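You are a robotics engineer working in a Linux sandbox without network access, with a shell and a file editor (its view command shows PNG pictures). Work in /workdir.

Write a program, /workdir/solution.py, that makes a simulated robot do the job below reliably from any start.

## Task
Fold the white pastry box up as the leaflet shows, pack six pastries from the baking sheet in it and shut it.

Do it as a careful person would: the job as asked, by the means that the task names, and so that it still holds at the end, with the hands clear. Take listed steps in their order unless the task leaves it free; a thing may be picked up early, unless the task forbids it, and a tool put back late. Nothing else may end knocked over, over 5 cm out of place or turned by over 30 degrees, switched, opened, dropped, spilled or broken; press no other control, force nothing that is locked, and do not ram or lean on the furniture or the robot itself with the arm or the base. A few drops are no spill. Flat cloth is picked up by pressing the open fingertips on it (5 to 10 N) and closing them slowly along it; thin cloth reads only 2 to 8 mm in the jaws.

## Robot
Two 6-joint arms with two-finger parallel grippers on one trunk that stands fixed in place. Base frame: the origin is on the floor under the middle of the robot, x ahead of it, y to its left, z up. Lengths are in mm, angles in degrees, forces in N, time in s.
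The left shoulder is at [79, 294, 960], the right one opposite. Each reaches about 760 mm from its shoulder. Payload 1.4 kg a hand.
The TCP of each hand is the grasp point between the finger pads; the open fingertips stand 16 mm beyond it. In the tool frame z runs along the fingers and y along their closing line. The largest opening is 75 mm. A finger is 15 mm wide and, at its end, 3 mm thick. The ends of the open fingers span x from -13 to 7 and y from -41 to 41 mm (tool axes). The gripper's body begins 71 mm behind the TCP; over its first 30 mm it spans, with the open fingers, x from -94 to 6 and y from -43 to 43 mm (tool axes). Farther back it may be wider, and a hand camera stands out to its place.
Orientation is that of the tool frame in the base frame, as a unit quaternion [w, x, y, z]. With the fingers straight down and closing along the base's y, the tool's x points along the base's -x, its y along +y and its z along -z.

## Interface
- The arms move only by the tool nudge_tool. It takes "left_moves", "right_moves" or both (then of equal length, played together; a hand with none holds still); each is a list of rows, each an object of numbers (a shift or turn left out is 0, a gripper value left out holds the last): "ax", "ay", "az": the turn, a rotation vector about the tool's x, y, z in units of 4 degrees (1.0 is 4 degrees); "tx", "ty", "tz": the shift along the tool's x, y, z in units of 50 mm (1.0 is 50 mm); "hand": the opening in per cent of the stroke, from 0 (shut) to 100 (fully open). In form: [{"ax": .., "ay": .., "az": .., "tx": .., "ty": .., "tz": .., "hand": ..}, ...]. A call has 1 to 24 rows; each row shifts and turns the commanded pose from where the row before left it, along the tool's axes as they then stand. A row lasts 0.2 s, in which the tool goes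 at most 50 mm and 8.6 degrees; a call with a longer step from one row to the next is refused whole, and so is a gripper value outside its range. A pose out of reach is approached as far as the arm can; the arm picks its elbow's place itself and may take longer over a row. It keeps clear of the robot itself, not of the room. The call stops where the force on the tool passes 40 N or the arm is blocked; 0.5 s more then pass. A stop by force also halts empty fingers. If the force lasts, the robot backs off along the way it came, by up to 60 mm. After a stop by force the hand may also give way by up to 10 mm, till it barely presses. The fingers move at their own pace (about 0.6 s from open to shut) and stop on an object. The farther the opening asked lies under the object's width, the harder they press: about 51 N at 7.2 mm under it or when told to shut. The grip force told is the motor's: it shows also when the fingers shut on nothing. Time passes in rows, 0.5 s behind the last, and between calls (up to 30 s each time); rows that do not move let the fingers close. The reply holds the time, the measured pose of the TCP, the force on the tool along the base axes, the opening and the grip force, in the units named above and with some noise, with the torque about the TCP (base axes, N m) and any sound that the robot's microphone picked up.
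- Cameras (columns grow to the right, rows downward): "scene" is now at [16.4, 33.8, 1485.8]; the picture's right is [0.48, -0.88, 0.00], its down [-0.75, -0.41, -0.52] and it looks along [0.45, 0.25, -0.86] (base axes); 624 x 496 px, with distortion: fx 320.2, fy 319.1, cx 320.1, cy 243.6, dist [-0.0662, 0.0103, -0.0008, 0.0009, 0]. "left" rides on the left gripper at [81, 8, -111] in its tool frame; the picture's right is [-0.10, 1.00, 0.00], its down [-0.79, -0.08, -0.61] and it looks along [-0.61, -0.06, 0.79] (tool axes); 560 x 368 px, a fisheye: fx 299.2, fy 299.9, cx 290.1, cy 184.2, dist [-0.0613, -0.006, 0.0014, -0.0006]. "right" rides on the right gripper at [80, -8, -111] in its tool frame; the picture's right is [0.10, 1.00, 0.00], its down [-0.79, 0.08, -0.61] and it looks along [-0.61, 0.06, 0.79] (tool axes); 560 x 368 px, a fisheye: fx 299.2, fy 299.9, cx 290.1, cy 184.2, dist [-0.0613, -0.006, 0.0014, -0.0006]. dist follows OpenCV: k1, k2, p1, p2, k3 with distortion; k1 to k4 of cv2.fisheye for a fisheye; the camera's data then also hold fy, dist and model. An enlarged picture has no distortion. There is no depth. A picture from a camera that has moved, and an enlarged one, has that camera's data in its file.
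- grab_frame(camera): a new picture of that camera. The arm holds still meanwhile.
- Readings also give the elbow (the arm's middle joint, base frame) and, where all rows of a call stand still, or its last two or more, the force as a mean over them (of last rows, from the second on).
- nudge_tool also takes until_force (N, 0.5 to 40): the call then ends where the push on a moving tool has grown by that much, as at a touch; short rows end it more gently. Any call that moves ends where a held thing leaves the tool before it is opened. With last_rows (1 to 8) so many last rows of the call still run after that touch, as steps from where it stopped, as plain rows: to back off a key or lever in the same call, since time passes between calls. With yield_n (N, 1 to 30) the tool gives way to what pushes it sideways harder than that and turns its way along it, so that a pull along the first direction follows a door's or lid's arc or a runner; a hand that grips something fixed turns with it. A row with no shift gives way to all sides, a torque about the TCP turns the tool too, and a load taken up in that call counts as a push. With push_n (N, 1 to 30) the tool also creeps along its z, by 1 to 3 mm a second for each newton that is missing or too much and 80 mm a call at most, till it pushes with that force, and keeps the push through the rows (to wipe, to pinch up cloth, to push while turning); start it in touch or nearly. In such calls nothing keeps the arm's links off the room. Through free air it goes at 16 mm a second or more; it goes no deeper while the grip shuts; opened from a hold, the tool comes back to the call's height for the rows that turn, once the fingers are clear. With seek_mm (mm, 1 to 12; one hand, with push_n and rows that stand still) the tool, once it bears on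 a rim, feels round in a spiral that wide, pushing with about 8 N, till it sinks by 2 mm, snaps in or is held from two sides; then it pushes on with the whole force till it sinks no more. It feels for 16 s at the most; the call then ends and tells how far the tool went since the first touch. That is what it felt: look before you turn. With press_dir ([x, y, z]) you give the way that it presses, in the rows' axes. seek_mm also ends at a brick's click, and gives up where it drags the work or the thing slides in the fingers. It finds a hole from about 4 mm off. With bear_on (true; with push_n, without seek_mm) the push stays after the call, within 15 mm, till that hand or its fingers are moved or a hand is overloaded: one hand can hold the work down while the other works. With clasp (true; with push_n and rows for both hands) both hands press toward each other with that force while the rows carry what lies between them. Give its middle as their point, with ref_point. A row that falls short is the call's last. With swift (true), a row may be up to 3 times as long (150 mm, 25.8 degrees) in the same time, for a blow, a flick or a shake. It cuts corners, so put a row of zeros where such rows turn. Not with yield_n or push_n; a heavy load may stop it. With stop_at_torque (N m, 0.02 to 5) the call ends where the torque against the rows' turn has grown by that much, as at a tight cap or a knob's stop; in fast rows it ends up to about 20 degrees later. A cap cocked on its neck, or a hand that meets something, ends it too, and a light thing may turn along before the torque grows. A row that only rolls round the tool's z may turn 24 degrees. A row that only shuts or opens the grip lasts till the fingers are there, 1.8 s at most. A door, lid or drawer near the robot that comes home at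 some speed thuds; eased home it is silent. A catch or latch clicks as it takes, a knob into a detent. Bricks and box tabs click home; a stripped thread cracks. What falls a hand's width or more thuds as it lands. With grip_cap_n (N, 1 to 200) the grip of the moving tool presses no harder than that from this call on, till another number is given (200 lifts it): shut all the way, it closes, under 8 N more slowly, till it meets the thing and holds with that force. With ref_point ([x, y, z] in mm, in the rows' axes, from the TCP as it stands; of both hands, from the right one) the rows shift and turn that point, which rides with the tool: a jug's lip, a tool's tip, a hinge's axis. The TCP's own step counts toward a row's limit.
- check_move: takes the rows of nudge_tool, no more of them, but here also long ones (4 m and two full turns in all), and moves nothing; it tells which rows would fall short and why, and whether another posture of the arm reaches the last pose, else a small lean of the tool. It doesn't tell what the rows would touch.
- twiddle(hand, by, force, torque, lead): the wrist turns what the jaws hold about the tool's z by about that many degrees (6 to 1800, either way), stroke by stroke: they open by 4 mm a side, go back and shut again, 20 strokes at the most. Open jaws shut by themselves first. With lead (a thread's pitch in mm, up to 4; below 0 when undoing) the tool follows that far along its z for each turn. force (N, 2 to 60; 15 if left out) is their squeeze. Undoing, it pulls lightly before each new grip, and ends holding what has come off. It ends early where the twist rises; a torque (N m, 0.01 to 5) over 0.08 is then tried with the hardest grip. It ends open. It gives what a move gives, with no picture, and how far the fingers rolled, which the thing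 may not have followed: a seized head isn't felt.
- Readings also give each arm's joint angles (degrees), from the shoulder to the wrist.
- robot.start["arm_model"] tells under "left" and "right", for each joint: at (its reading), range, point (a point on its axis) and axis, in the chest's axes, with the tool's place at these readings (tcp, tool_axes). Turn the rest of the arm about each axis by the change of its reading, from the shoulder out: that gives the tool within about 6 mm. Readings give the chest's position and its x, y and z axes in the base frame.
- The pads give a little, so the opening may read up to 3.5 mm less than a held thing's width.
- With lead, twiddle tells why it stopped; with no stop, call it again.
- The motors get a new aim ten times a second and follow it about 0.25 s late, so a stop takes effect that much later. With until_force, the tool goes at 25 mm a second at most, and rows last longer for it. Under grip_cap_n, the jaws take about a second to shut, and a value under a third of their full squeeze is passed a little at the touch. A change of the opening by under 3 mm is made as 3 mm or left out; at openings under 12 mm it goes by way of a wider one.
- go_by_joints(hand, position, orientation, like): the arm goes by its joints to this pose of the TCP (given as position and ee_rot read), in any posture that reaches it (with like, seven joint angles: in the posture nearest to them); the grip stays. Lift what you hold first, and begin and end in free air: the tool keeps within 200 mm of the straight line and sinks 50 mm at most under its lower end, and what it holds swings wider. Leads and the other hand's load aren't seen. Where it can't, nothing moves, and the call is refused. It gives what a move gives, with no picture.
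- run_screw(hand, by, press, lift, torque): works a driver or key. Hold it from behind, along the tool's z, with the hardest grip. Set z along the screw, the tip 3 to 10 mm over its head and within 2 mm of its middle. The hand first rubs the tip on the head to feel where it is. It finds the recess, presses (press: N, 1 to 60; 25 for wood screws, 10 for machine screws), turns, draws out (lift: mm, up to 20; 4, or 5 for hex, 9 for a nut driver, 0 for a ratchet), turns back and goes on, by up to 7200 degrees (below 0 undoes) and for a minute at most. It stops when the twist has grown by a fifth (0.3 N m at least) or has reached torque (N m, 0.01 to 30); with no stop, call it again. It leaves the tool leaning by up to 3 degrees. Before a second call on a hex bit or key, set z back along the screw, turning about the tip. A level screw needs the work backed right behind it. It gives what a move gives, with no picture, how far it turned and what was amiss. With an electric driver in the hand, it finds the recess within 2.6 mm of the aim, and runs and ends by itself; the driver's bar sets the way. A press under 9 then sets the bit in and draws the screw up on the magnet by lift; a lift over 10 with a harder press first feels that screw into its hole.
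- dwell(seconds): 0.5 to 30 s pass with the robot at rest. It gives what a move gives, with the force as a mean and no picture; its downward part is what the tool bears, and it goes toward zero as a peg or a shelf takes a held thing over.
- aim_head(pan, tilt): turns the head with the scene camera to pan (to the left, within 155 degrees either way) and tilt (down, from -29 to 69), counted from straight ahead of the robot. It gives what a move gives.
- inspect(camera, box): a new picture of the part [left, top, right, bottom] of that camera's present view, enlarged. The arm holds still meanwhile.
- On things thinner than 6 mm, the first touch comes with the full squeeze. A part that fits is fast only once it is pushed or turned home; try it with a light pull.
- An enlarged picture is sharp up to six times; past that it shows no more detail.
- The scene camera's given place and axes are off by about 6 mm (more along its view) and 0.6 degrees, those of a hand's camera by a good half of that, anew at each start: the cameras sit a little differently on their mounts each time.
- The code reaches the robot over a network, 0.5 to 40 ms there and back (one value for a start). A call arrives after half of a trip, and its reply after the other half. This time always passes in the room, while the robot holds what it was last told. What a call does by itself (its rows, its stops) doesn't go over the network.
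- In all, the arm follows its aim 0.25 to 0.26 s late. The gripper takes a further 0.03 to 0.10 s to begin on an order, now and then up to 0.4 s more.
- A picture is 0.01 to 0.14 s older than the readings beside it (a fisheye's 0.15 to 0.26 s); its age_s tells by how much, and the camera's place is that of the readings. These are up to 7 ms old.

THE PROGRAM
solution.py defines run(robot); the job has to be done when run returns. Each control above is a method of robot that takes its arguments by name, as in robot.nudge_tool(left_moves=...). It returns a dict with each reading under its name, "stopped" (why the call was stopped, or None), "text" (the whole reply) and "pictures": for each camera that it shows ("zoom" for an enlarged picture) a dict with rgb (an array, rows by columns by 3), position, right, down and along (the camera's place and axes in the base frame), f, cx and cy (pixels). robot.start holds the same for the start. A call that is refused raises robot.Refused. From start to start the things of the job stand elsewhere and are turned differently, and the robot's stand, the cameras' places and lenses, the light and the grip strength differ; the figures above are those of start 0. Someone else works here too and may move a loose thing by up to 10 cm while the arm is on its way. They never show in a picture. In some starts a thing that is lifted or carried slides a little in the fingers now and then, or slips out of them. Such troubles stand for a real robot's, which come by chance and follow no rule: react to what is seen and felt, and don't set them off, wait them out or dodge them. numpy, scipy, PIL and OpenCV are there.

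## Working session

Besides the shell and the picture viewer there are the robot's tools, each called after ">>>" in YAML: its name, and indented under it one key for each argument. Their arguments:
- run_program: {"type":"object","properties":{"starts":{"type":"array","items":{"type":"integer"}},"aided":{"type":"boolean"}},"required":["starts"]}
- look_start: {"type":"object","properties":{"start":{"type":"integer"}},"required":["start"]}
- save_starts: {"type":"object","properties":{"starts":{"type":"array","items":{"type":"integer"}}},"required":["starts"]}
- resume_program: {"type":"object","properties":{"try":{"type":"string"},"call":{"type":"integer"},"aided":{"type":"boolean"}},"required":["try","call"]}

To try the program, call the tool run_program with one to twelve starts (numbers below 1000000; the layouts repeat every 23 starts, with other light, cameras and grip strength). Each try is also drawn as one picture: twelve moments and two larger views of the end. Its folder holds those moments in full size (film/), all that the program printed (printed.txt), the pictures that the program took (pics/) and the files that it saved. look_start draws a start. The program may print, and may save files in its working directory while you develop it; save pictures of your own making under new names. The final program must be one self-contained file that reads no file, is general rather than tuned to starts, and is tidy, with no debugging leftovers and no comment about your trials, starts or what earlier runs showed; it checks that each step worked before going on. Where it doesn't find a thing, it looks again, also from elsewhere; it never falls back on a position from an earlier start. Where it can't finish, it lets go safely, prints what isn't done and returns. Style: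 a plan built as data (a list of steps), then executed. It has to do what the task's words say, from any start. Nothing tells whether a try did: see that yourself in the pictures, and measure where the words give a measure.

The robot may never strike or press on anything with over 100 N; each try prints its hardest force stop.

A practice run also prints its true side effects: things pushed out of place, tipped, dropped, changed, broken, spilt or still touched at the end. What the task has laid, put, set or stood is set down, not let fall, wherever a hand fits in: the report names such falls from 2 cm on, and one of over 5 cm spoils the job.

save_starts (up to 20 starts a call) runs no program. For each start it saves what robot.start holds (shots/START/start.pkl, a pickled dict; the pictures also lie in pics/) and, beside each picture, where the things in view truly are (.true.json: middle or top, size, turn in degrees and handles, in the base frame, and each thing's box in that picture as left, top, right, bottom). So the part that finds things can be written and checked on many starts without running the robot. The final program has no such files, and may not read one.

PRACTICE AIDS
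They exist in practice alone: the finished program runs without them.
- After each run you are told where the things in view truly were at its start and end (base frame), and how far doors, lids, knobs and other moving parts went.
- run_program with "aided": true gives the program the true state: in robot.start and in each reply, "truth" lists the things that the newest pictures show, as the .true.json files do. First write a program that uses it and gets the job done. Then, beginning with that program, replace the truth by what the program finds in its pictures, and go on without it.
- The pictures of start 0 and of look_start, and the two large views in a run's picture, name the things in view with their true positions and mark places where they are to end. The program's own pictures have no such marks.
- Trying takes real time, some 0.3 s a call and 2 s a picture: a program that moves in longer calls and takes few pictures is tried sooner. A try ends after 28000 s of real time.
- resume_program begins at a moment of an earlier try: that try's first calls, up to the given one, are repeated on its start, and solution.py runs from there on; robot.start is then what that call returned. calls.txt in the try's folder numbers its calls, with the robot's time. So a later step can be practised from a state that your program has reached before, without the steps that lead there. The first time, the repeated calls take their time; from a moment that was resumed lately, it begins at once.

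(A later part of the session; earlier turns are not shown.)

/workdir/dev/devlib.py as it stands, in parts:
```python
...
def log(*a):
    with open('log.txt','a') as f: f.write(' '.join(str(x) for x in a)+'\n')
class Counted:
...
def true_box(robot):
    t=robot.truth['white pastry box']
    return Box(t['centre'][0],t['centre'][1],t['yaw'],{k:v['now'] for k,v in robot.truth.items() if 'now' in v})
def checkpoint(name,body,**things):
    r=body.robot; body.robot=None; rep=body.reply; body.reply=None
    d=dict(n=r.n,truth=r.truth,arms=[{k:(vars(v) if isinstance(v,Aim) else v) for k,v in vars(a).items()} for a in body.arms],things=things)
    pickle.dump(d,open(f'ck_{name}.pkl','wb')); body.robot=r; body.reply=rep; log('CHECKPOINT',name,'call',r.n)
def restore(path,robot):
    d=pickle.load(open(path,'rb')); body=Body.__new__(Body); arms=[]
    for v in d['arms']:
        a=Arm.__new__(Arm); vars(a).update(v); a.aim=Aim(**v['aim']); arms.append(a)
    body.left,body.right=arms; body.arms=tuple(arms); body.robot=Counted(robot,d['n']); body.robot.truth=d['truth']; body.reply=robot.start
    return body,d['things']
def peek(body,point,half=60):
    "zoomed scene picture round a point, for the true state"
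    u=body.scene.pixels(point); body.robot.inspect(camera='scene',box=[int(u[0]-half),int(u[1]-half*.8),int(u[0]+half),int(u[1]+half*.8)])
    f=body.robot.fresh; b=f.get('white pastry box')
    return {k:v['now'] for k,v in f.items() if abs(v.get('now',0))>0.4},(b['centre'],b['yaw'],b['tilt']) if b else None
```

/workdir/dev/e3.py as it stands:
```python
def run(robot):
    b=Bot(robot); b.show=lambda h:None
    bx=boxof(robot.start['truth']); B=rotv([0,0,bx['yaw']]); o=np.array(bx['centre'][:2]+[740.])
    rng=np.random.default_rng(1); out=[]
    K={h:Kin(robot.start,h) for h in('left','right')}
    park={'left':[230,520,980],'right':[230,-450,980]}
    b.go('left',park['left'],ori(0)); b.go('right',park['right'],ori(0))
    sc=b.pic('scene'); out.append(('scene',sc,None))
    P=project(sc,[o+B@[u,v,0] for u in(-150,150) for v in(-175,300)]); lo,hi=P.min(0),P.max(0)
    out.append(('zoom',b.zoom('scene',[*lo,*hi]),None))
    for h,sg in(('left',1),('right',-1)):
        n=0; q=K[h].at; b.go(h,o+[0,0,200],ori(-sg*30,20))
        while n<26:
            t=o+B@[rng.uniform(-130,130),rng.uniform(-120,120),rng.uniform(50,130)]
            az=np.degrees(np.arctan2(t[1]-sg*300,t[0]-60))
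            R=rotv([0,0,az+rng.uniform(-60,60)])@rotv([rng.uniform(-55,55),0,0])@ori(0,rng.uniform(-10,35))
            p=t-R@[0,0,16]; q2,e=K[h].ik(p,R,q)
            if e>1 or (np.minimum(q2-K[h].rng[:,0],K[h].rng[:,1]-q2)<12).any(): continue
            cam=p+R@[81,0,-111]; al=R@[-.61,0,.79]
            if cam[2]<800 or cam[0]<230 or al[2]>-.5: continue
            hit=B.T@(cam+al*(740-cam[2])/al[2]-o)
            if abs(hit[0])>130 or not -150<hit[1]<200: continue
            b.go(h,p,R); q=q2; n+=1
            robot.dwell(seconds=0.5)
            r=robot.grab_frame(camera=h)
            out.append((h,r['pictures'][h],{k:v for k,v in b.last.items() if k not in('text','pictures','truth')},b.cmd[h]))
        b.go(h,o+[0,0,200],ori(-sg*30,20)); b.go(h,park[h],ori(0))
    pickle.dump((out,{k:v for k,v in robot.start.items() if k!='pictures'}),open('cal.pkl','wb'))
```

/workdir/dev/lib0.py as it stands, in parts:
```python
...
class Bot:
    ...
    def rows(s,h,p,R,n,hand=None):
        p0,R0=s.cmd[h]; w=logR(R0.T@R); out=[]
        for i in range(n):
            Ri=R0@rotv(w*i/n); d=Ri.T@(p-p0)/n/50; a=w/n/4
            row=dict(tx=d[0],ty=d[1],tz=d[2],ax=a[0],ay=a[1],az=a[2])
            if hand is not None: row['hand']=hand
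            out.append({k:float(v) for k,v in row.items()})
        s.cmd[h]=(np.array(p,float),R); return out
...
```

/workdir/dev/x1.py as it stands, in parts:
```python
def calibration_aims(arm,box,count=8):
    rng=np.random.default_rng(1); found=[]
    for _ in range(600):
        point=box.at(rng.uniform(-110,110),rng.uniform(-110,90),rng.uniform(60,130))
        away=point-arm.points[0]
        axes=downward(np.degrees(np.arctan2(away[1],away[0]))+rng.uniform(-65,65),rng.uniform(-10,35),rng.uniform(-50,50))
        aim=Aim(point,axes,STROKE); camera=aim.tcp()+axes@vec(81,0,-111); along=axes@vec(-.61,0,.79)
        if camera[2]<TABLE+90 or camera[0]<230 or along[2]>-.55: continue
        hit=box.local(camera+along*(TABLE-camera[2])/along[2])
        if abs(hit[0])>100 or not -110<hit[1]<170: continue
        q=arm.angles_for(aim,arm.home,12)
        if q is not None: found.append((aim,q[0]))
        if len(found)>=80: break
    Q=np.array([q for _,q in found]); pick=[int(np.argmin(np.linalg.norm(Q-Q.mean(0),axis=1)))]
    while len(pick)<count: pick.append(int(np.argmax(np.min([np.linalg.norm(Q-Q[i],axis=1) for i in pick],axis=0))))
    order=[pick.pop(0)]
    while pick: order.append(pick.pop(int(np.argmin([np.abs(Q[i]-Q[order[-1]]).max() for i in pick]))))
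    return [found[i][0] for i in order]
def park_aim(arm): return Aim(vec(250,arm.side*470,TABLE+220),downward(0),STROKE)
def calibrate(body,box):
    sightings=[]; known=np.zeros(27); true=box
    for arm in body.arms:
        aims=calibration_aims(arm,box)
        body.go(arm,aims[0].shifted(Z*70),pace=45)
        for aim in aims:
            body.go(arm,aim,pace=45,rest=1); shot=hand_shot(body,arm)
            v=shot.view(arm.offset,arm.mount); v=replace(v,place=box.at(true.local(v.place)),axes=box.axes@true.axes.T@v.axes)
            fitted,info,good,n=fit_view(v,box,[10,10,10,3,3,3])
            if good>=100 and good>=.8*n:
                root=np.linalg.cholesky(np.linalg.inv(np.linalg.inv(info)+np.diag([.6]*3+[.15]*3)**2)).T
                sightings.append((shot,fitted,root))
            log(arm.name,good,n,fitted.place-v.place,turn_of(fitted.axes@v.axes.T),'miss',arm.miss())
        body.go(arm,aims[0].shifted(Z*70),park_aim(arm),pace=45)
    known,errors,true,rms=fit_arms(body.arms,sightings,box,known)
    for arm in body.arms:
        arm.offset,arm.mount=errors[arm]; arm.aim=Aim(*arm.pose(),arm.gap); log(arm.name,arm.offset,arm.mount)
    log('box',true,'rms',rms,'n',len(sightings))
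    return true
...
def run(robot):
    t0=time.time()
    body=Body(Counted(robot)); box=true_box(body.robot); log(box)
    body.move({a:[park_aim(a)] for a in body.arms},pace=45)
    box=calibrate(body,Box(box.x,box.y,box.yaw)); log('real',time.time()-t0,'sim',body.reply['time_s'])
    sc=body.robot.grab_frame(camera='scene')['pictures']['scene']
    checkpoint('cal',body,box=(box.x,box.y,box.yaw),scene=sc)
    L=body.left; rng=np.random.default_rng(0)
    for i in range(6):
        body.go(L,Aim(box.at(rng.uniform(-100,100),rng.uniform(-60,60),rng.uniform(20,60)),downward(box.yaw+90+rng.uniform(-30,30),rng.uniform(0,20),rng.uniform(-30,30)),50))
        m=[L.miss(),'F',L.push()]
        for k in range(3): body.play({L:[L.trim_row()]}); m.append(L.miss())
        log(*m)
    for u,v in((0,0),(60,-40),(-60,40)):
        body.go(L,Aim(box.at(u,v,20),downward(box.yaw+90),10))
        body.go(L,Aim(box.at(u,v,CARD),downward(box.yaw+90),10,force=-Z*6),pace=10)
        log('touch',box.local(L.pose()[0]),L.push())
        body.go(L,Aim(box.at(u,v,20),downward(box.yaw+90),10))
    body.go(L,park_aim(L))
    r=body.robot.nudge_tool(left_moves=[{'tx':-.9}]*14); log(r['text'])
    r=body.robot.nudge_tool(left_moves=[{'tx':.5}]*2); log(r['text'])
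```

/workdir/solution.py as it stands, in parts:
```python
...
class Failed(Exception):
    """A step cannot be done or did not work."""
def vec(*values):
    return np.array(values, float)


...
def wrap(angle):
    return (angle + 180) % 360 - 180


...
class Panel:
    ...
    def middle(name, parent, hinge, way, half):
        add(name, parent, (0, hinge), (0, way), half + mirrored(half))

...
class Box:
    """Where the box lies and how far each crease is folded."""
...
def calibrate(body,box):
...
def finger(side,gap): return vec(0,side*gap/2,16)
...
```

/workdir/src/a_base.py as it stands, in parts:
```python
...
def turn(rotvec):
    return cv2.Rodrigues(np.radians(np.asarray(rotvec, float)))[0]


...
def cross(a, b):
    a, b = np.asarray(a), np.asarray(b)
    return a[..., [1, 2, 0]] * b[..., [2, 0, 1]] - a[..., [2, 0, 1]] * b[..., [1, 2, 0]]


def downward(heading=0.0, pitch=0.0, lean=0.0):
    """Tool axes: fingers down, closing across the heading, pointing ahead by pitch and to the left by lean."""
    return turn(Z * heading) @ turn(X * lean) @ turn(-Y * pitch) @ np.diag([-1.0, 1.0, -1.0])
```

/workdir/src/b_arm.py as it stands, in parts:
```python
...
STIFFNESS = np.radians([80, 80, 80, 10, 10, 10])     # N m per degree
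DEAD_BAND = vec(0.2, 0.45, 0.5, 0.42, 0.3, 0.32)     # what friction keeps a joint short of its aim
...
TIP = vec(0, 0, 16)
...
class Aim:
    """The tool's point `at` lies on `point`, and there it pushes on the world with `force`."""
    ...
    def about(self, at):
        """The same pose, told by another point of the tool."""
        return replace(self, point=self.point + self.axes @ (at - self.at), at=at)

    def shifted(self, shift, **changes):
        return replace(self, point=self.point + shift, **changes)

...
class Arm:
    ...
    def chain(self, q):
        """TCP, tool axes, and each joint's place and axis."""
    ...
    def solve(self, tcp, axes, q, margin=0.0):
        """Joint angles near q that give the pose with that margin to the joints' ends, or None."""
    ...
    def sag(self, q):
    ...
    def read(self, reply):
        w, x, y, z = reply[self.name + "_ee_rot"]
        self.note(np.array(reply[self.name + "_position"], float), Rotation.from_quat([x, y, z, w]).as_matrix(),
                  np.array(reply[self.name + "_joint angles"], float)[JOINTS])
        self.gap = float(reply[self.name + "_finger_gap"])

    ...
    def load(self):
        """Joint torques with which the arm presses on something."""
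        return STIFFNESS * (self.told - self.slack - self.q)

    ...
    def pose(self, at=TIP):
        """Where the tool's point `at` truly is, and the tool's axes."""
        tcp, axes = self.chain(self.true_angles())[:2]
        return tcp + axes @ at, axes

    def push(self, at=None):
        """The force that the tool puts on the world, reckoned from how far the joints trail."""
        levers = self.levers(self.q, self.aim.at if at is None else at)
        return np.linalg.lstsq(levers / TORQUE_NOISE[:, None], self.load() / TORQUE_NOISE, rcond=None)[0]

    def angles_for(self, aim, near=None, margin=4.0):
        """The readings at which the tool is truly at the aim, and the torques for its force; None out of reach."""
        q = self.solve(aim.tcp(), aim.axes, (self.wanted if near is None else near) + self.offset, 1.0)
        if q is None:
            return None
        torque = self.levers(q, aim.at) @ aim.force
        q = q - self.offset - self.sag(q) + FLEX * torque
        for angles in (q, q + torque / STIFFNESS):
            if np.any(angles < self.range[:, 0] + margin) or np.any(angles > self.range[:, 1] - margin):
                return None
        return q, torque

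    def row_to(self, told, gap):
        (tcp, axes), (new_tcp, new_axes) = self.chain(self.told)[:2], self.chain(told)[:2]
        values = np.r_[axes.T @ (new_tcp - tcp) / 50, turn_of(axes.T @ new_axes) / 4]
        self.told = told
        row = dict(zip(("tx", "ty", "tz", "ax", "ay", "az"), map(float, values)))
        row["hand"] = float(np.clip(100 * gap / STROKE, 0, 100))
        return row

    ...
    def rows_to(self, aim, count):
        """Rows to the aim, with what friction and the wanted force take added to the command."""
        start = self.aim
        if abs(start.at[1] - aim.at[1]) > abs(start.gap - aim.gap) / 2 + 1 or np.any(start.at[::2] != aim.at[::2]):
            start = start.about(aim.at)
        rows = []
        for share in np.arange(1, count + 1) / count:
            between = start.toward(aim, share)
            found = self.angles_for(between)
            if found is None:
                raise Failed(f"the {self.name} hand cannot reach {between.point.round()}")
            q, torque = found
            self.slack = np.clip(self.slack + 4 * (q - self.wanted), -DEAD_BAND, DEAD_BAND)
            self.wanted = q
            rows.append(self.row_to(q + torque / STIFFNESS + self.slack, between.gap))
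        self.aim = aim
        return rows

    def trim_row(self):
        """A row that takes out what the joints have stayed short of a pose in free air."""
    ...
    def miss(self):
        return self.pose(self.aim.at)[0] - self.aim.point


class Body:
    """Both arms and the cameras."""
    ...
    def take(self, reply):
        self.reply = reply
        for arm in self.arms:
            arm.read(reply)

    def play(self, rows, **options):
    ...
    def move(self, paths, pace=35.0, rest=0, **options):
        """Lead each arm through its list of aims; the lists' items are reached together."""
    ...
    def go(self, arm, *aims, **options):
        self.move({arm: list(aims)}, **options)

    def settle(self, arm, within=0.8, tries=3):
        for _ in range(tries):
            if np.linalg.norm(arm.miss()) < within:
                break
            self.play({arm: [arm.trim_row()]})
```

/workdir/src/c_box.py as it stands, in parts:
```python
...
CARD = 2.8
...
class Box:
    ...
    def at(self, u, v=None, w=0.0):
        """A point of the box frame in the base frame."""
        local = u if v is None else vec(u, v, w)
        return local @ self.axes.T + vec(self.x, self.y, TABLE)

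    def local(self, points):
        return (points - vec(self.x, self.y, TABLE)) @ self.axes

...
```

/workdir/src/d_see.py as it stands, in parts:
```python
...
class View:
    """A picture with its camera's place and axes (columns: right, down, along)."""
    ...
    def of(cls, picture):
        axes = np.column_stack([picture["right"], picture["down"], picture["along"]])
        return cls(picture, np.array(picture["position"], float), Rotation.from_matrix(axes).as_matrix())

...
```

```bash
cd /workdir/src; python3 - <<'E'
s=open('b_arm.py').read()
s=s.replace('''        q = self.solve(aim.tcp(), aim.axes, (self.wanted if near is None else near) + self.offset, 1.0)
''','''        q = self.solve(aim.tcp(), aim.axes, self.middle(aim.point) if near is None else near + self.offset, 1.0)
''')
s=s.replace('''    def angles_for(self''','''    def middle(self, point):
        """A posture in the middle of the joints' ranges that faces the point."""
        def bearing(place):
            return np.degrees(np.arctan2(*(place - self.points[0])[1::-1]))
        wrist = self.chain(np.r_[self.home[:4], 90, 0])[0]
        return vec(self.home[0] + self.spins[0, 2] * wrap(bearing(point) - bearing(wrist)), 35, 95, 40, 90, 0)

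    def angles_for(self''')
s=s.replace("found = self.angles_for(between)","found = self.angles_for(between, self.wanted)")
s=s.replace('''            q, torque = found
            self.slack = np.clip(self.slack + 4 * (q - self.wanted), -DEAD_BAND, DEAD_BAND)
            self.wanted = q
            rows.append(self.row_to(q + torque / STIFFNESS + self.slack, between.gap))
        self.aim = aim
        return rows
''','''            rows.append(self.row_for(*found, between.gap))
        self.aim = aim
        return rows

    def row_for(self, q, torque, gap):
        self.slack = np.clip(self.slack + 4 * (q - self.wanted), -DEAD_BAND, DEAD_BAND)
        self.wanted = q
        return self.row_to(q + torque / STIFFNESS + self.slack, gap)

    def swing_to(self, aim):
        """Aims on the way that the joints take to this one, kept as high as the lower end."""
        found = self.angles_for(aim)
        if found is None:
            raise Failed(f"the {self.name} hand cannot reach {aim.point.round()}")
        start, end = self.wanted + self.offset + self.sag(self.wanted), found[0] + self.offset + self.sag(found[0])
        count = int(np.ceil(np.abs(end - start).max() / 12))
        aims = []
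        for share in np.arange(1, count) / max(count, 1):
            tcp, axes = self.chain(start + (end - start) * share)[:2]
            between = Aim(tcp + axes @ TIP, axes)
            low = min(self.aim.about(TIP).point[2], aim.about(TIP).point[2]) - between.point[2]
            aims.append(between.shifted(Z * low) if low > 0 and self.angles_for(between.shifted(Z * low)) else between)
        return [replace(between, gap=aim.gap) for between in aims] + [aim]
''')
s=s.replace('''    def settle(self''','''    def travel(self, goals, rest=0):
        """Swing each arm through free air to its aim."""
        self.move({arm: arm.swing_to(aim) for arm, aim in goals.items()}, pace=45, rest=rest)

    def settle(self''')
open('b_arm.py','w').write(s)
s=open('../dev/x1.py').read()
s=s.replace("arm.angles_for(aim,arm.home,12)","arm.angles_for(aim,None,12)")
s=s.replace("body.go(arm,aims[0].shifted(Z*70),pace=45)","body.travel({arm:aims[0].shifted(Z*70)})")
s=s.replace("body.go(arm,aim,pace=45,rest=1)","body.travel({arm:aim},rest=1)")
s=s.replace("body.go(arm,aims[0].shifted(Z*70),park_aim(arm),pace=45)","body.travel({arm:aims[0].shifted(Z*70)}); body.travel({arm:park_aim(arm)})")
s=s.replace("body.move({a:[park_aim(a)] for a in body.arms},pace=45)","body.travel({a:park_aim(a) for a in body.arms})")
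open('../dev/x1.py','w').write(s)
E
/workdir/dev/mk x1.py; cd /workdir; cat > dev/fake.py <<'E'
import pickle,numpy as np
from scipy.spatial.transform import Rotation as Ro
class Fake:
    "ideal kinematic robot, to try the rows offline"
    class Refused(Exception): pass
    def __init__(s,n):
        s.start=pickle.load(open(f'/workdir/shots/{n}/start.pkl','rb')); s.calls=0; s.rows=0
    def nudge_tool(s,**kw):
        s.calls+=1
        for h in('left','right'):
            for r in kw.get(h+'_moves',[]):
                s.rows+=1
                t=np.linalg.norm([r.get(k,0) for k in('tx','ty','tz')])*50; a=np.linalg.norm([r.get(k,0) for k in('ax','ay','az')])*4
                assert t<=50 and a<=8.6,(t,a)
        return dict(s.start,stopped=None)
E
python3 - <<'E'
import sys,time; sys.path.insert(0,'dev'); from fake import *
exec(open('solution.py').read())
f=Fake(9); body=Body(f); box=Box(436,98,-72)
t=time.time()
body.travel({a:park_aim(a) for a in body.arms})
for arm in body.arms:
    print(arm.spins[0],arm.chain(arm.middle(vec(400,100,740)))[0])
    aims=calibration_aims(arm,box); print(time.time()-t)
    for a in aims: body.travel({arm:a}); print(arm.wanted,f.rows)
print(time.time()-t)
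E
```

```text
built
[ 0.  0. -1.] [401.1  99.3 820.4]
0.3584175109863281
[26.7 31.5 91.4 47.4 98.   2.1] 40
[ 35.4  58.6  55.5  67.9 127.1  -0.5] 46
[19.2 44.5 70.5 67.8 93.8 61. ] 60
[11.3 66.7 39.7 67.4 56.1 19.7] 68
[ 4.6 37.4 95.7 47.2 49.9 -3.2] 73
[ 12.7  16.9 121.1  12.5  66.   51.7] 83
[ 53.8  16.7 134.6  12.9 120.9 -36.4] 107
[ 21.7  34.4  88.6  48.3  77.  -63.3] 115
[0. 0. 1.] [316.3   1.7 820.3]
1.2140133380889893
[50.6 38.8 76.4 48.3 95.9 -9.2] 132
[ 63.   29.4 107.3  16.4 116.8 -48.1] 140
[ 41.3  38.5  83.3  52.9  76.6 -52.9] 148
[ 48.4  61.6  37.   72.3  95.7 -51.9] 152
[35.  43.3 83.7 38.2 48.4 20.7] 166
[ 39.9  28.9 111.2   4.7  67.2  55. ] 172
[40.8 57.5 51.3 59.2 99.  31.7] 182
[36.8 71.4 38.3 44.7 60.1 52.5] 190
1.3618347644805908
```

```bash
cd /workdir/dev; python3 - <<'E'
s=open('x1.py').read()
i=s.index("def run(robot):")
open('xc.py','w').write(s[:i])
E
cat > x1.py <<'E'
def run(robot):
    t0=time.time()
    body=Body(Counted(robot)); box=true_box(body.robot); log(box)
    body.travel({a:park_aim(a) for a in body.arms})
    box=calibrate(body,Box(box.x,box.y,box.yaw)); log('real',time.time()-t0,'sim',body.reply['time_s'])
    sc=body.robot.grab_frame(camera='scene')['pictures']['scene']; body.scene=View.of(sc)
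    checkpoint('cal',body,box=(box.x,box.y,box.yaw),scene=sc)
    L=body.left; rng=np.random.default_rng(0)
    body.travel({L:Aim(box.at(0,0,80),downward(box.yaw+90),50)})
    for i in range(5):
        body.go(L,Aim(box.at(rng.uniform(-100,100),rng.uniform(-60,60),rng.uniform(20,60)),downward(box.yaw+90+rng.uniform(-30,30),rng.uniform(0,20),rng.uniform(-30,30)),50))
        m=[L.miss(),'F',L.push()]
        for k in range(3): body.play({L:[L.trim_row()]}); m.append(L.miss())
        log(*m)
    for u,v in((0,0),(60,-40),(-60,40)):
        body.go(L,Aim(box.at(u,v,20),downward(box.yaw+90),10))
        body.go(L,Aim(box.at(u,v,CARD),downward(box.yaw+90),10,force=-Z*6),pace=10)
        log('touch',box.local(L.pose()[0]),L.push())
        body.go(L,Aim(box.at(u,v,20),downward(box.yaw+90),10))
    out=box.axes@X; ax=cross(out,Z); R0=downward(box.yaw+90); s=np.sign(R0[:,1]@out)
    ub=90; g=144.6-ub; P=box.at(ub,0,CARD)
    def A(phi,gap,geo,N,dz=0): return Aim(P+Z*dz,turn(ax*phi)@R0,gap,finger(-s,geo),-Z*N)
    def rep(tag):
        log(tag,'gap',L.gap,'grip',body.reply['left_gripper_force'],'base f',box.local(L.pose(finger(-s,L.gap))[0]),'edge f',box.local(L.pose(finger(s,L.gap))[0]),'F',box.axes.T@L.push(),*peek(body,box.at(110,0,10)))
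    body.go(L,A(-3,g+5,g+5,0,12)); body.settle(L); rep('hover')
    body.go(L,A(-4,g+5,g+5,15),pace=10); rep('press')
    body.go(L,A(-4,g-15,g,15),rest=5,grip_cap_n=10); rep('grip')
    for phi in(5,15,25,35,45,55):
        body.go(L,A(phi,g-15,g,15),pace=8); rep(f'phi {phi}')
    body.go(L,A(55,75,75,10),rest=3); rep('open')
    body.go(L,A(0,75,75,10),pace=10); rep('upright')
    checkpoint('up',body,box=(box.x,box.y,box.yaw),scene=sc)
    body.go(L,A(0,75,75,0,80)); rep('away')
    body.travel({L:park_aim(L)}); rep('parked')
    r=body.robot.nudge_tool(left_moves=[{'tx':-.9}]*14); log(r['text'])
    r=body.robot.nudge_tool(left_moves=[{'tx':.5}]*2); log(r['text'])
E
./mk xc.py x1.py
```

```text
built
```

>>> run_program:
  starts: [9]
  aided: true

```text
start 9: the program crashed; ended at 96 s after 67 calls; force stops 1, the hardest at 40 N; side effects: bake box is still touched; picture: runs/017_start9/film.png
truly, at the start (base frame, mm): white pastry box middle [436.0, 98.0, 741.0], turned -72.0 degrees; pastry middle [448.0, -270.0, 753.0], turned -116.0 degrees; white pastry box inside top [437.0, 99.0, 743.0], turned -72.0 degrees; pastry middle [445.0, -348.0, 753.0], turned 129.0 degrees; pastry middle [526.0, -272.0, 753.0], turned 122.0 degrees; pastry middle [450.0, -192.0, 753.0], turned 153.0 degrees; pastry middle [528.0, -195.0, 753.0], turned -65.0 degrees; pastry middle [523.0, -350.0, 753.0], turned -138.0 degrees; white pastry box inner wall middle [295.0, 54.0, 741.0], turned to -0.0 degrees (shut 90.0, open 0.0); white pastry box wall top middle [318.0, 61.0, 741.0], turned to -0.0 degrees (shut 90.0, open 0.0); white pastry box front wall middle [342.0, 69.0, 741.0], turned to -0.0 degrees (shut 90.0, open 0.0); white pastry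 box right front ear middle [377.0, -49.0, 741.0], turned to -0.0 degrees (shut 90.0, open 0.0); white pastry box left front ear middle [303.0, 185.0, 741.0], turned to 0.0 degrees (shut 90.0, open 0.0); white pastry box right side middle [473.0, -19.0, 741.0], turned to 0.0 degrees (shut 90.0, open 0.0); white pastry box left side middle [399.0, 216.0, 741.0], turned to 0.0 degrees (shut 90.0, open 0.0); white pastry box back wall middle [529.0, 128.0, 741.0], turned to -0.0 degrees (shut 90.0, open 0.0)
truly, at the end (base frame, mm): white pastry box middle [436.0, 98.0, 742.0], turned -72.0 degrees; pastry middle [448.0, -270.0, 753.0], turned -116.0 degrees; white pastry box inside top [437.0, 99.0, 743.0], turned -72.0 degrees; pastry middle [445.0, -348.0, 753.0], turned 129.0 degrees; pastry middle [526.0, -272.0, 753.0], turned 122.0 degrees; pastry middle [450.0, -192.0, 753.0], turned 153.0 degrees; pastry middle [528.0, -195.0, 753.0], turned -65.0 degrees; pastry middle [523.0, -350.0, 753.0], turned -138.0 degrees; white pastry box right side middle [473.0, -19.0, 742.0], turned to 0.0 degrees (shut 90.0, open 0.0); white pastry box front wall middle [342.0, 69.0, 742.0], turned to 0.0 degrees (shut 90.0, open 0.0); white pastry box right front ear middle [377.0, -49.0, 742.0], turned to 0.0 degrees (shut 90.0, open 0.0); white pastry box wall top middle [318.0, 61.0, 742.0], turned to -0.0 degrees (shut 90.0, open 0.0); white pastry box inner wall middle [295.0, 54.0, 742.0], turned to -0.0 degrees (shut 90.0, open 0.0); white pastry box back wall middle [529.0, 128.0, 742.0], turned to -0.0 degrees (shut 90.0, open 0.0); white pastry box right back ear middle [566.0, 11.0, 742.0], turned to 0.0 degrees (shut 90.0, open 0.0); white pastry box left side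 middle [399.0, 216.0, 742.0], turned to 0.0 degrees (shut 90.0, open 0.0)
truly, parts that move: white pastry box inner wall turns from 90 (shut) to 0 (open) degrees: -0 at the start, -0 to -0 on the way, -0 at the end; white pastry box wall top turns from 90 (shut) to 0 (open) degrees: -0 at the start, -0 to -0 on the way, -0 at the end; white pastry box front wall turns from 90 (shut) to 0 (open) degrees: -0 at the start, -0 to -0 on the way, 0 at the end; white pastry box right front ear turns from 90 (shut) to 0 (open) degrees: -0 at the start, -0 to -0 on the way, 0 at the end; white pastry box left front ear turns from 90 (shut) to 0 (open) degrees: 0 at the start, 0 to 0 on the way, -0 at the end; white pastry box right side turns from 90 (shut) to 0 (open) degrees: 0 at the start, 0 to 0 on the way, 0 at the end; white pastry box left side turns from 90 (shut) to 0 (open) degrees: 0 at the start, 0 to 0 on the way, 0 at the end; white pastry box back wall turns from 90 (shut) to 0 (open) degrees: -0 at the start, -0 to -0 on the way, -0 at the end
Traceback (most recent call last):
  File "solution.py", line 715, in run
    body.go(L,Aim(box.at(u,v,CARD),downward(box.yaw+90),10,force=-Z*6),pace=10)
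    ~~~~~~~^^^^^^^^^^^^^^^^^^^^^^^^^^^^^^^^^^^^^^^^^^^^^^^^^^^^^^^^^^^^^^^^^^^^
  File "solution.py", line 310, in go
    self.move({arm: list(aims)}, **options)
    ~~~~~~~~~^^^^^^^^^^^^^^^^^^^^^^^^^^^^^^
  File "solution.py", line 307, in move
    self.play({arm: part + [{"hand": part[-1]["hand"]}] * rest for arm, part in rows.items()}, **options)
    ~~~~~~~~~^^^^^^^^^^^^^^^^^^^^^^^^^^^^^^^^^^^^^^^^^^^^^^^^^^^^^^^^^^^^^^^^^^^^^^^^^^^^^^^^^^^^^^^^^^^^
  File "solution.py", line 290, in play
    raise Failed(f"a move was stopped: {self.reply['stopped'] or self.reply['text']}")
<run_path>.Failed: a move was stopped: stopped in row 4 (left hand): the force on the tool passed its limit at 40 N (the readings are from after the stop); the commanded pose is now the measured one
```

```bash
cd /workdir/runs; ls -d 017*; cat 017*/log.txt | cut -c1-300 | tail -n +13
```

```text
017_start9
right 196 205 [11.6 -5.3  2.6] [-0.4  1.3 -0.6] miss [-1.3  1.5  1.7]
right 173 175 [13.6 -8.7  3.3] [0.  1.9 0.2] miss [ 0.3 -2.  -1.5]
right 150 150 [ 13.1 -12.8   1.8] [-0.1  1.4  0.4] miss [-1.6 -0.9 -0.4]
right 175 181 [ 11.9 -10.9   7.1] [ 0.3  1.5 -0.5] miss [-0.8  0.3  1.1]
right 89 93 [10.6 -9.1  4.9] [-0.2  1.3  0.3] miss [ 0.4  0.  -0.6]
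left [-0.1 -1.   0.1  0.2 -0.9 -1.3] [ 4.9  0.8  1.  -0.3 -0.5  0. ]
right [-1.6 -0.6  0.5  1.2 -1.1 -0.4] [-3.7 -2.8 -0.4  0.   0.4  0.1]
box Box(x=np.float64(432.42932995819604), y=np.float64(94.62029343629963), yaw=np.float64(-72.69732766328447), folds={}) rms 0.987462403921372 n 15
real 94.57659101486206 sim 64.6
CHECKPOINT cal call 41
[-2.   0.5 -2.8] F [-0.  -0.1  0.6] [ 3.4 -0.3  1.1] [-1.5  1.2  0.8] [-1.5  2.4  0. ]
[-2.9 -1.4 -1.8] F [-0.7  0.5  1. ] [ 1.   1.7 -0.1] [-0.4  0.3 -1. ] [-1.1  2.1 -1.5]
[-0.8 -0.8 -1.5] F [-0.2  0.2  0.6] [ 1.2  0.  -1.4] [ 0.4 -1.7 -1.7] [-1.9  3.9 -2.3]
[ 0.5 -0.9 -1.8] F [-0.1 -0.1  0.6] [-1.5  1.  -0.8] [ 0.8 -1.8 -0.2] [-1.9  1.  -1.5]
[-1.3 -1.1  0.1] F [ 0.2 -0.1 -0.2] [ 0.1 -0.5  0.4] [-0.5  0.3 -0.6] [ 1.4 -3.6  1.2]
touch [-2.  -1.2  4.5] [ 0.3 -0.4 -6.8]
```

```bash
cd /workdir/runs/017_start9; tail -5 calls.txt; ls film; cat printed.txt | head
```

```text
63 92.1 s nudge_tool
64 93.4 s nudge_tool
65 94.1 s nudge_tool
66 95.3 s nudge_tool
67 96.4 s nudge_tool
00_0s.png
01_14s.png
02_20s.png
03_32s.png
04_39s.png
05_51s.png
06_58s.png
07_66s.png
08_71s.png
09_82s.png
10_88s.png
11_96s.png
Traceback (most recent call last):
  File "solution.py", line 715, in run
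    body.go(L,Aim(box.at(u,v,CARD),downward(box.yaw+90),10,force=-Z*6),pace=10)
    ~~~~~~~^^^^^^^^^^^^^^^^^^^^^^^^^^^^^^^^^^^^^^^^^^^^^^^^^^^^^^^^^^^^^^^^^^^^
  File "solution.py", line 310, in go
    self.move({arm: list(aims)}, **options)
```

View /workdir/runs/017_start9/film.png

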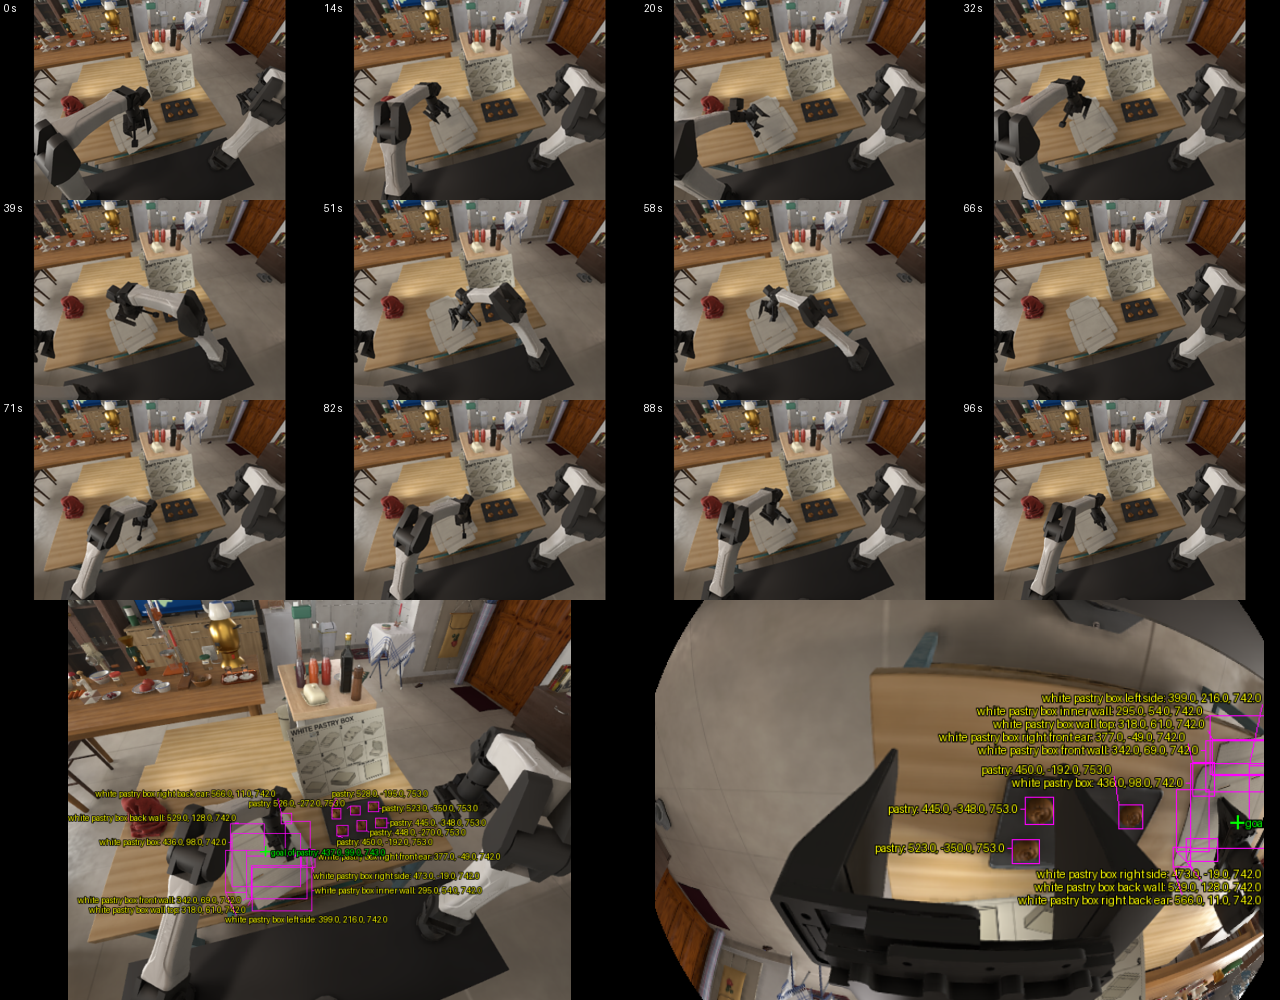

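```bash
cd /workdir/dev; cat > x1.py <<'E'
def run(robot):
    body,th=restore('/workdir/runs/017_start9/ck_cal.pkl',robot); box=Box(*th['box']); sc=th['scene']; body.scene=View.of(sc)
    L=body.left; np.set_printoptions(precision=2)
    body.travel({L:Aim(box.at(0,0,80),downward(box.yaw+90),50)})
    q0=L.q.copy(); log('arrive',L.told-L.q)
    body.take(body.robot.dwell(seconds=2)); log('dwell',L.told-L.q)
    for d in [.2]*6+[-.2]*9+[.4]*3:
        body.play({L:[L.row_to(L.told+d,50)]}); log(d,L.told-L.q,L.q-q0)
    body.take(body.robot.dwell(seconds=2)); log('dwell',L.told-L.q)
    for sp in(.1,-.1,.3,-.3,1,-1):
        body.play({L:[L.row_to(L.told+sp,50) for i in range(10)]}); a=L.told-L.q;  body.take(body.robot.dwell(seconds=1)); log('ramp',sp,a,L.told-L.q)
    np.set_printoptions(precision=1)
    out=box.axes@X; ax=cross(out,Z); R0=downward(box.yaw+90); s=np.sign(R0[:,1]@out)
    ub=90; g=144.6-ub; P=box.at(ub,0,CARD)
    def A(phi,gap,geo,N,dz=0): return Aim(P+Z*dz,turn(ax*phi)@R0,gap,finger(-s,geo),-Z*N)
    def rep(tag):
        log(tag,'gap',L.gap,'grip',body.reply['left_gripper_force'],'base f',box.local(L.pose(finger(-s,L.gap))[0]),'edge f',box.local(L.pose(finger(s,L.gap))[0]),'F',box.axes.T@L.push(),*peek(body,box.at(110,0,10)))
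    body.go(L,A(-3,g+6,g,0,10)); rep('hover')
    body.go(L,A(-4,g+6,g,0),A(-4,g+6,g,15),pace=4); rep('press')
    body.go(L,A(-4,g-15,g,15),rest=5,grip_cap_n=10); rep('grip')
    for phi in(5,15,25,35,45,55):
        body.go(L,A(phi,g-15,g,15),pace=8); rep(f'phi {phi}')
    body.go(L,A(55,75,75,10),rest=3); rep('open')
    body.go(L,A(0,75,75,10),pace=10); rep('upright')
    checkpoint('up',body,box=(box.x,box.y,box.yaw),scene=sc)
    body.go(L,A(0,75,75,0,80)); rep('away')
    body.travel({L:park_aim(L)}); rep('parked')
    r=body.robot.nudge_tool(left_moves=[{'tx':-.9}]*14); log(r['text'])
    r=body.robot.nudge_tool(left_moves=[{'tx':.5}]*2); log(r['text'])
E
./mk xc.py x1.py
```

```text
built
```

>>> resume_program:
  try: "017_start9"
  call: 41
  aided: true

```text
start 9: the program crashed; ended at 112 s after 33 calls; force stops 0; side effects: none; picture: runs/018_start9/film.png
truly, at the start (base frame, mm): white pastry box middle [436.0, 98.0, 741.0], turned -72.0 degrees; pastry middle [448.0, -270.0, 753.0], turned -116.0 degrees; white pastry box inside top [437.0, 99.0, 743.0], turned -72.0 degrees; pastry middle [445.0, -348.0, 753.0], turned 129.0 degrees; pastry middle [526.0, -272.0, 753.0], turned 122.0 degrees; pastry middle [450.0, -192.0, 753.0], turned 153.0 degrees; pastry middle [528.0, -195.0, 753.0], turned -65.0 degrees; pastry middle [523.0, -350.0, 753.0], turned -138.0 degrees; white pastry box inner wall middle [295.0, 54.0, 741.0], turned to -0.0 degrees (shut 90.0, open 0.0); white pastry box wall top middle [318.0, 61.0, 741.0], turned to -0.0 degrees (shut 90.0, open 0.0); white pastry box front wall middle [342.0, 69.0, 741.0], turned to -0.0 degrees (shut 90.0, open 0.0); white pastry box right front ear middle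 [377.0, -49.0, 741.0], turned to -0.0 degrees (shut 90.0, open 0.0); white pastry box left front ear middle [303.0, 185.0, 741.0], turned to 0.0 degrees (shut 90.0, open 0.0); white pastry box right side middle [473.0, -19.0, 741.0], turned to 0.0 degrees (shut 90.0, open 0.0); white pastry box left side middle [399.0, 216.0, 741.0], turned to 0.0 degrees (shut 90.0, open 0.0); white pastry box back wall middle [529.0, 128.0, 741.0], turned to -0.0 degrees (shut 90.0, open 0.0)
truly, at the end (base frame, mm): white pastry box middle [424.0, 107.0, 742.0], turned -74.0 degrees; pastry middle [448.0, -270.0, 753.0], turned -116.0 degrees; white pastry box inside top [425.0, 107.0, 743.0], turned -74.0 degrees; pastry middle [445.0, -348.0, 753.0], turned 129.0 degrees; pastry middle [526.0, -272.0, 753.0], turned 122.0 degrees; pastry middle [450.0, -192.0, 753.0], turned 153.0 degrees; pastry middle [528.0, -195.0, 753.0], turned -65.0 degrees; pastry middle [523.0, -350.0, 753.0], turned -138.0 degrees; white pastry box front wall middle [329.0, 79.0, 742.0], turned to 0.0 degrees (shut 90.0, open 0.0); white pastry box back wall middle [518.0, 134.0, 742.0], turned to -0.0 degrees (shut 90.0, open 0.0); white pastry box right side middle [459.0, -12.0, 742.0], turned to 0.0 degrees (shut 90.0, open 0.0); white pastry box wall top middle [306.0, 72.0, 742.0], turned to 0.0 degrees (shut 90.0, open 0.0); white pastry box left side middle [389.0, 225.0, 742.0], turned to 0.0 degrees (shut 90.0, open 0.0); white pastry box right back ear middle [552.0, 16.0, 742.0], turned to 0.0 degrees (shut 90.0, open 0.0); white pastry box inner wall middle [282.0, 65.0, 742.0], turned to 0.0 degrees (shut 90.0, open 0.0); white pastry box right front ear middle [362.0, -40.0, 742.0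], turned to 0.0 degrees (shut 90.0, open 0.0)
truly, parts that move: white pastry box inner wall turns from 90 (shut) to 0 (open) degrees: -0 at the start, -0 to -0 on the way, 0 at the end; white pastry box wall top turns from 90 (shut) to 0 (open) degrees: -0 at the start, -0 to -0 on the way, 0 at the end; white pastry box front wall turns from 90 (shut) to 0 (open) degrees: -0 at the start, -0 to -0 on the way, 0 at the end; white pastry box right front ear turns from 90 (shut) to 0 (open) degrees: -0 at the start, -0 to -0 on the way, 0 at the end; white pastry box left front ear turns from 90 (shut) to 0 (open) degrees: 0 at the start, 0 to 0.1 on the way, 0.1 at the end; white pastry box right side turns from 90 (shut) to 0 (open) degrees: 0 at the start, 0 to 0 on the way, 0 at the end; white pastry box left side turns from 90 (shut) to 0 (open) degrees: 0 at the start, 0 to 0 on the way, 0 at the end; white pastry box back wall turns from 90 (shut) to 0 (open) degrees: -0 at the start, -0 to -0 on the way, -0 at the end
Traceback (most recent call last):
  File "solution.py", line 716, in run
    body.go(L,A(-3,g+6,g,0,10)); rep('hover')
    ~~~~~~~^^^^^^^^^^^^^^^^^^^^
  File "solution.py", line 310, in go
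    self.move({arm: list(aims)}, **options)
    ~~~~~~~~~^^^^^^^^^^^^^^^^^^^^^^^^^^^^^^
  File "solution.py", line 302, in move
    rows[arm] += arm.rows_to(aim, count)
                 ~~~~~~~~~~~^^^^^^^^^^^^
  File "solution.py", line 228, in rows_to
    raise Failed(f"the {self.name} hand cannot reach {between.point.round()}")
<run_path>.Failed: the left hand cannot reach [459.   9. 753.]
```

```bash
cd /workdir/runs; ls -d 018*; cat 018*/log.txt | cut -c1-300 | grep -v '^right_\|^chest\|^head'
```

```text
018_start9
arrive [ 0.06  0.12  0.23 -0.48  0.07  0.18]
dwell [-0.1   0.1   0.26 -0.43  0.17  0.24]
0.2 [-0.05  0.22  0.16  0.18  0.2  -0.05] [ 0.31  0.1   0.27 -0.46  0.07  0.42]
0.2 [ 0.16  0.39 -0.03  0.29  0.48  0.17] [ 0.3   0.13  0.66 -0.37 -0.    0.41]
0.2 [0.25 0.32 0.   0.19 0.63 0.25] [ 0.41  0.4   0.83 -0.08  0.05  0.53]
0.2 [ 0.23  0.33  0.11 -0.07  0.37  0.32] [0.63 0.59 0.92 0.39 0.5  0.66]
0.2 [ 0.18  0.14  0.45 -0.11  0.49  0.38] [0.88 0.98 0.78 0.62 0.58 0.8 ]
0.2 [ 0.1   0.2   0.32 -0.02  0.27  0.39] [1.17 1.13 1.11 0.74 1.   0.99]
-0.2 [ 0.11 -0.03  0.23 -0.23  0.16  0.05] [0.95 1.16 1.01 0.75 0.91 1.13]
-0.2 [-0.14 -0.32 -0.08 -0.15 -0.1  -0.18] [1.   1.24 1.11 0.46 0.98 1.16]
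-0.2 [-0.21 -0.32 -0.4   0.22 -0.2  -0.37] [ 0.87  1.05  1.23 -0.1   0.87  1.14]
-0.2 [-0.21 -0.47 -0.4  -0.01 -0.28 -0.23] [ 0.67  0.99  1.03 -0.08  0.75  0.81]
-0.2 [-0.39 -0.38 -0.08  0.21 -0.36 -0.52] [ 0.65  0.7   0.51 -0.49  0.63  0.9 ]
-0.2 [-0.36 -0.56 -0.09 -0.14 -0.46 -0.49] [ 0.42  0.68  0.32 -0.34  0.53  0.67]
-0.2 [-0.13 -0.69 -0.1  -0.1  -0.16 -0.38] [-0.01  0.61  0.13 -0.58  0.03  0.35]
-0.2 [-0.26 -0.5  -0.44  0.03 -0.33 -0.25] [-0.08  0.22  0.28 -0.91  0.    0.03]
-0.2 [-0.17 -0.5  -0.12 -0.06 -0.12 -0.16] [-0.37  0.02 -0.24 -1.02 -0.41 -0.26]
0.4 [ 0.05 -0.   -0.35  0.58  0.06  0.07] [-0.19 -0.07  0.38 -1.26 -0.18 -0.09]
0.4 [ 0.09  0.17 -0.27  0.41  0.24  0.2 ] [ 0.17  0.15  0.71 -0.69  0.03  0.18]
0.4 [0.01 0.07 0.37 0.06 0.21 0.22] [0.65 0.65 0.46 0.06 0.46 0.55]
dwell [-0.03  0.04  0.37 -0.    0.28  0.19]
ramp 0.1 [ 0.21  0.28 -0.16  0.35  0.57  0.23] [ 0.21  0.29 -0.21  0.38  0.57  0.23]
ramp -0.1 [-0.3  -0.39 -0.11 -0.01 -0.2  -0.46] [-0.24 -0.44 -0.05 -0.08 -0.29 -0.29]
ramp 0.3 [ 0.02  0.22  0.35 -0.12  0.35 -0.09] [ 0.05  0.22  0.35 -0.12  0.35 -0.06]
ramp -0.3 [-0.33 -0.48 -0.01  0.01 -0.36 -0.25] [-0.34 -0.46 -0.06  0.04 -0.36 -0.26]
ramp 1 [ 0.34  2.47  1.5  -0.24  0.22  0.35] [ 0.35  2.44  1.37 -0.32  0.27  0.46]
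ramp -1 [-0.14 -0.65 -0.35  0.05 -0.03 -0.2 ] [-0.13 -0.64 -0.38  0.08 -0.03 -0.19]
```

```bash
cd /workdir; python3 - <<'E'
import sys,time; sys.path.insert(0,'dev'); from fake import *
exec(open('solution.py').read())
f=Fake(9); body,th=restore('/workdir/runs/017_start9/ck_cal.pkl',f); L=body.left; box=Box(*th['box'])
print(L.range)
for u in(0,50,90,120):
  for phi in(-3,10,30):
    R=turn(cross(box.axes@X,Z)*phi)@downward(box.yaw+90); a=Aim(box.at(u,0,10),R,60,finger(1,55))
    print(u,phi,L.solve(a.tcp(),R,L.middle(a.point),-20),L.angles_for(a))
E
```

```text
[[-148.  173.]
 [ -88.  118.]
 [   2.  175.]
 [ -88.   88.]
 [   2.  178.]
 [-118.  118.]]
0 -3 [28.1 60.1 63.9 58.2 92.1 45.5] (array([28.2, 60.3, 63.5, 58. , 93. , 46.8]), array([0., 0., 0., 0., 0., 0.]))
0 10 [24.4 50.5 81.7 41.1 82.6 42.2] (array([24.5, 50.8, 81.4, 40.8, 83.4, 43.5]), array([0., 0., 0., 0., 0., 0.]))
0 30 [ 18.   42.6 101.3  17.7  65.9  39.3] (array([ 18. ,  42.9, 100.9,  17.2,  66.7,  40.6]), array([0., 0., 0., 0., 0., 0.]))
50 -3 [32.  73.  38.2 71.1 92.  49.4] (array([32.1, 73.2, 37.9, 70.9, 92.8, 50.6]), array([0., 0., 0., 0., 0., 0.]))
50 10 [28.8 58.2 66.8 47.8 83.1 46.6] (array([28.9, 58.5, 66.4, 47.4, 83.9, 47.9]), array([0., 0., 0., 0., 0., 0.]))
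50 30 [23.2 47.6 91.9 20.  67.7 44.6] (array([23.3, 47.9, 91.5, 19.5, 68.5, 46. ]), array([0., 0., 0., 0., 0., 0.]))
90 -3 None None
90 10 [31.9 66.8 49.8 55.8 83.5 49.6] (array([32. , 67. , 49.4, 55.4, 84.3, 50.9]), array([0., 0., 0., 0., 0., 0.]))
90 30 [26.9 52.4 82.5 23.1 69.  48.3] (array([27. , 52.7, 82.1, 22.6, 69.8, 49.7]), array([0., 0., 0., 0., 0., 0.]))
120 -3 None None
120 10 [34.  79.  25.4 67.8 83.8 51.7] (array([34. , 79.2, 25. , 67.5, 84.6, 53. ]), array([0., 0., 0., 0., 0., 0.]))
120 30 [29.4 56.8 74.1 26.4 69.9 50.8] (array([29.5, 57. , 73.7, 25.8, 70.7, 52.1]), array([0., 0., 0., 0., 0., 0.]))
```

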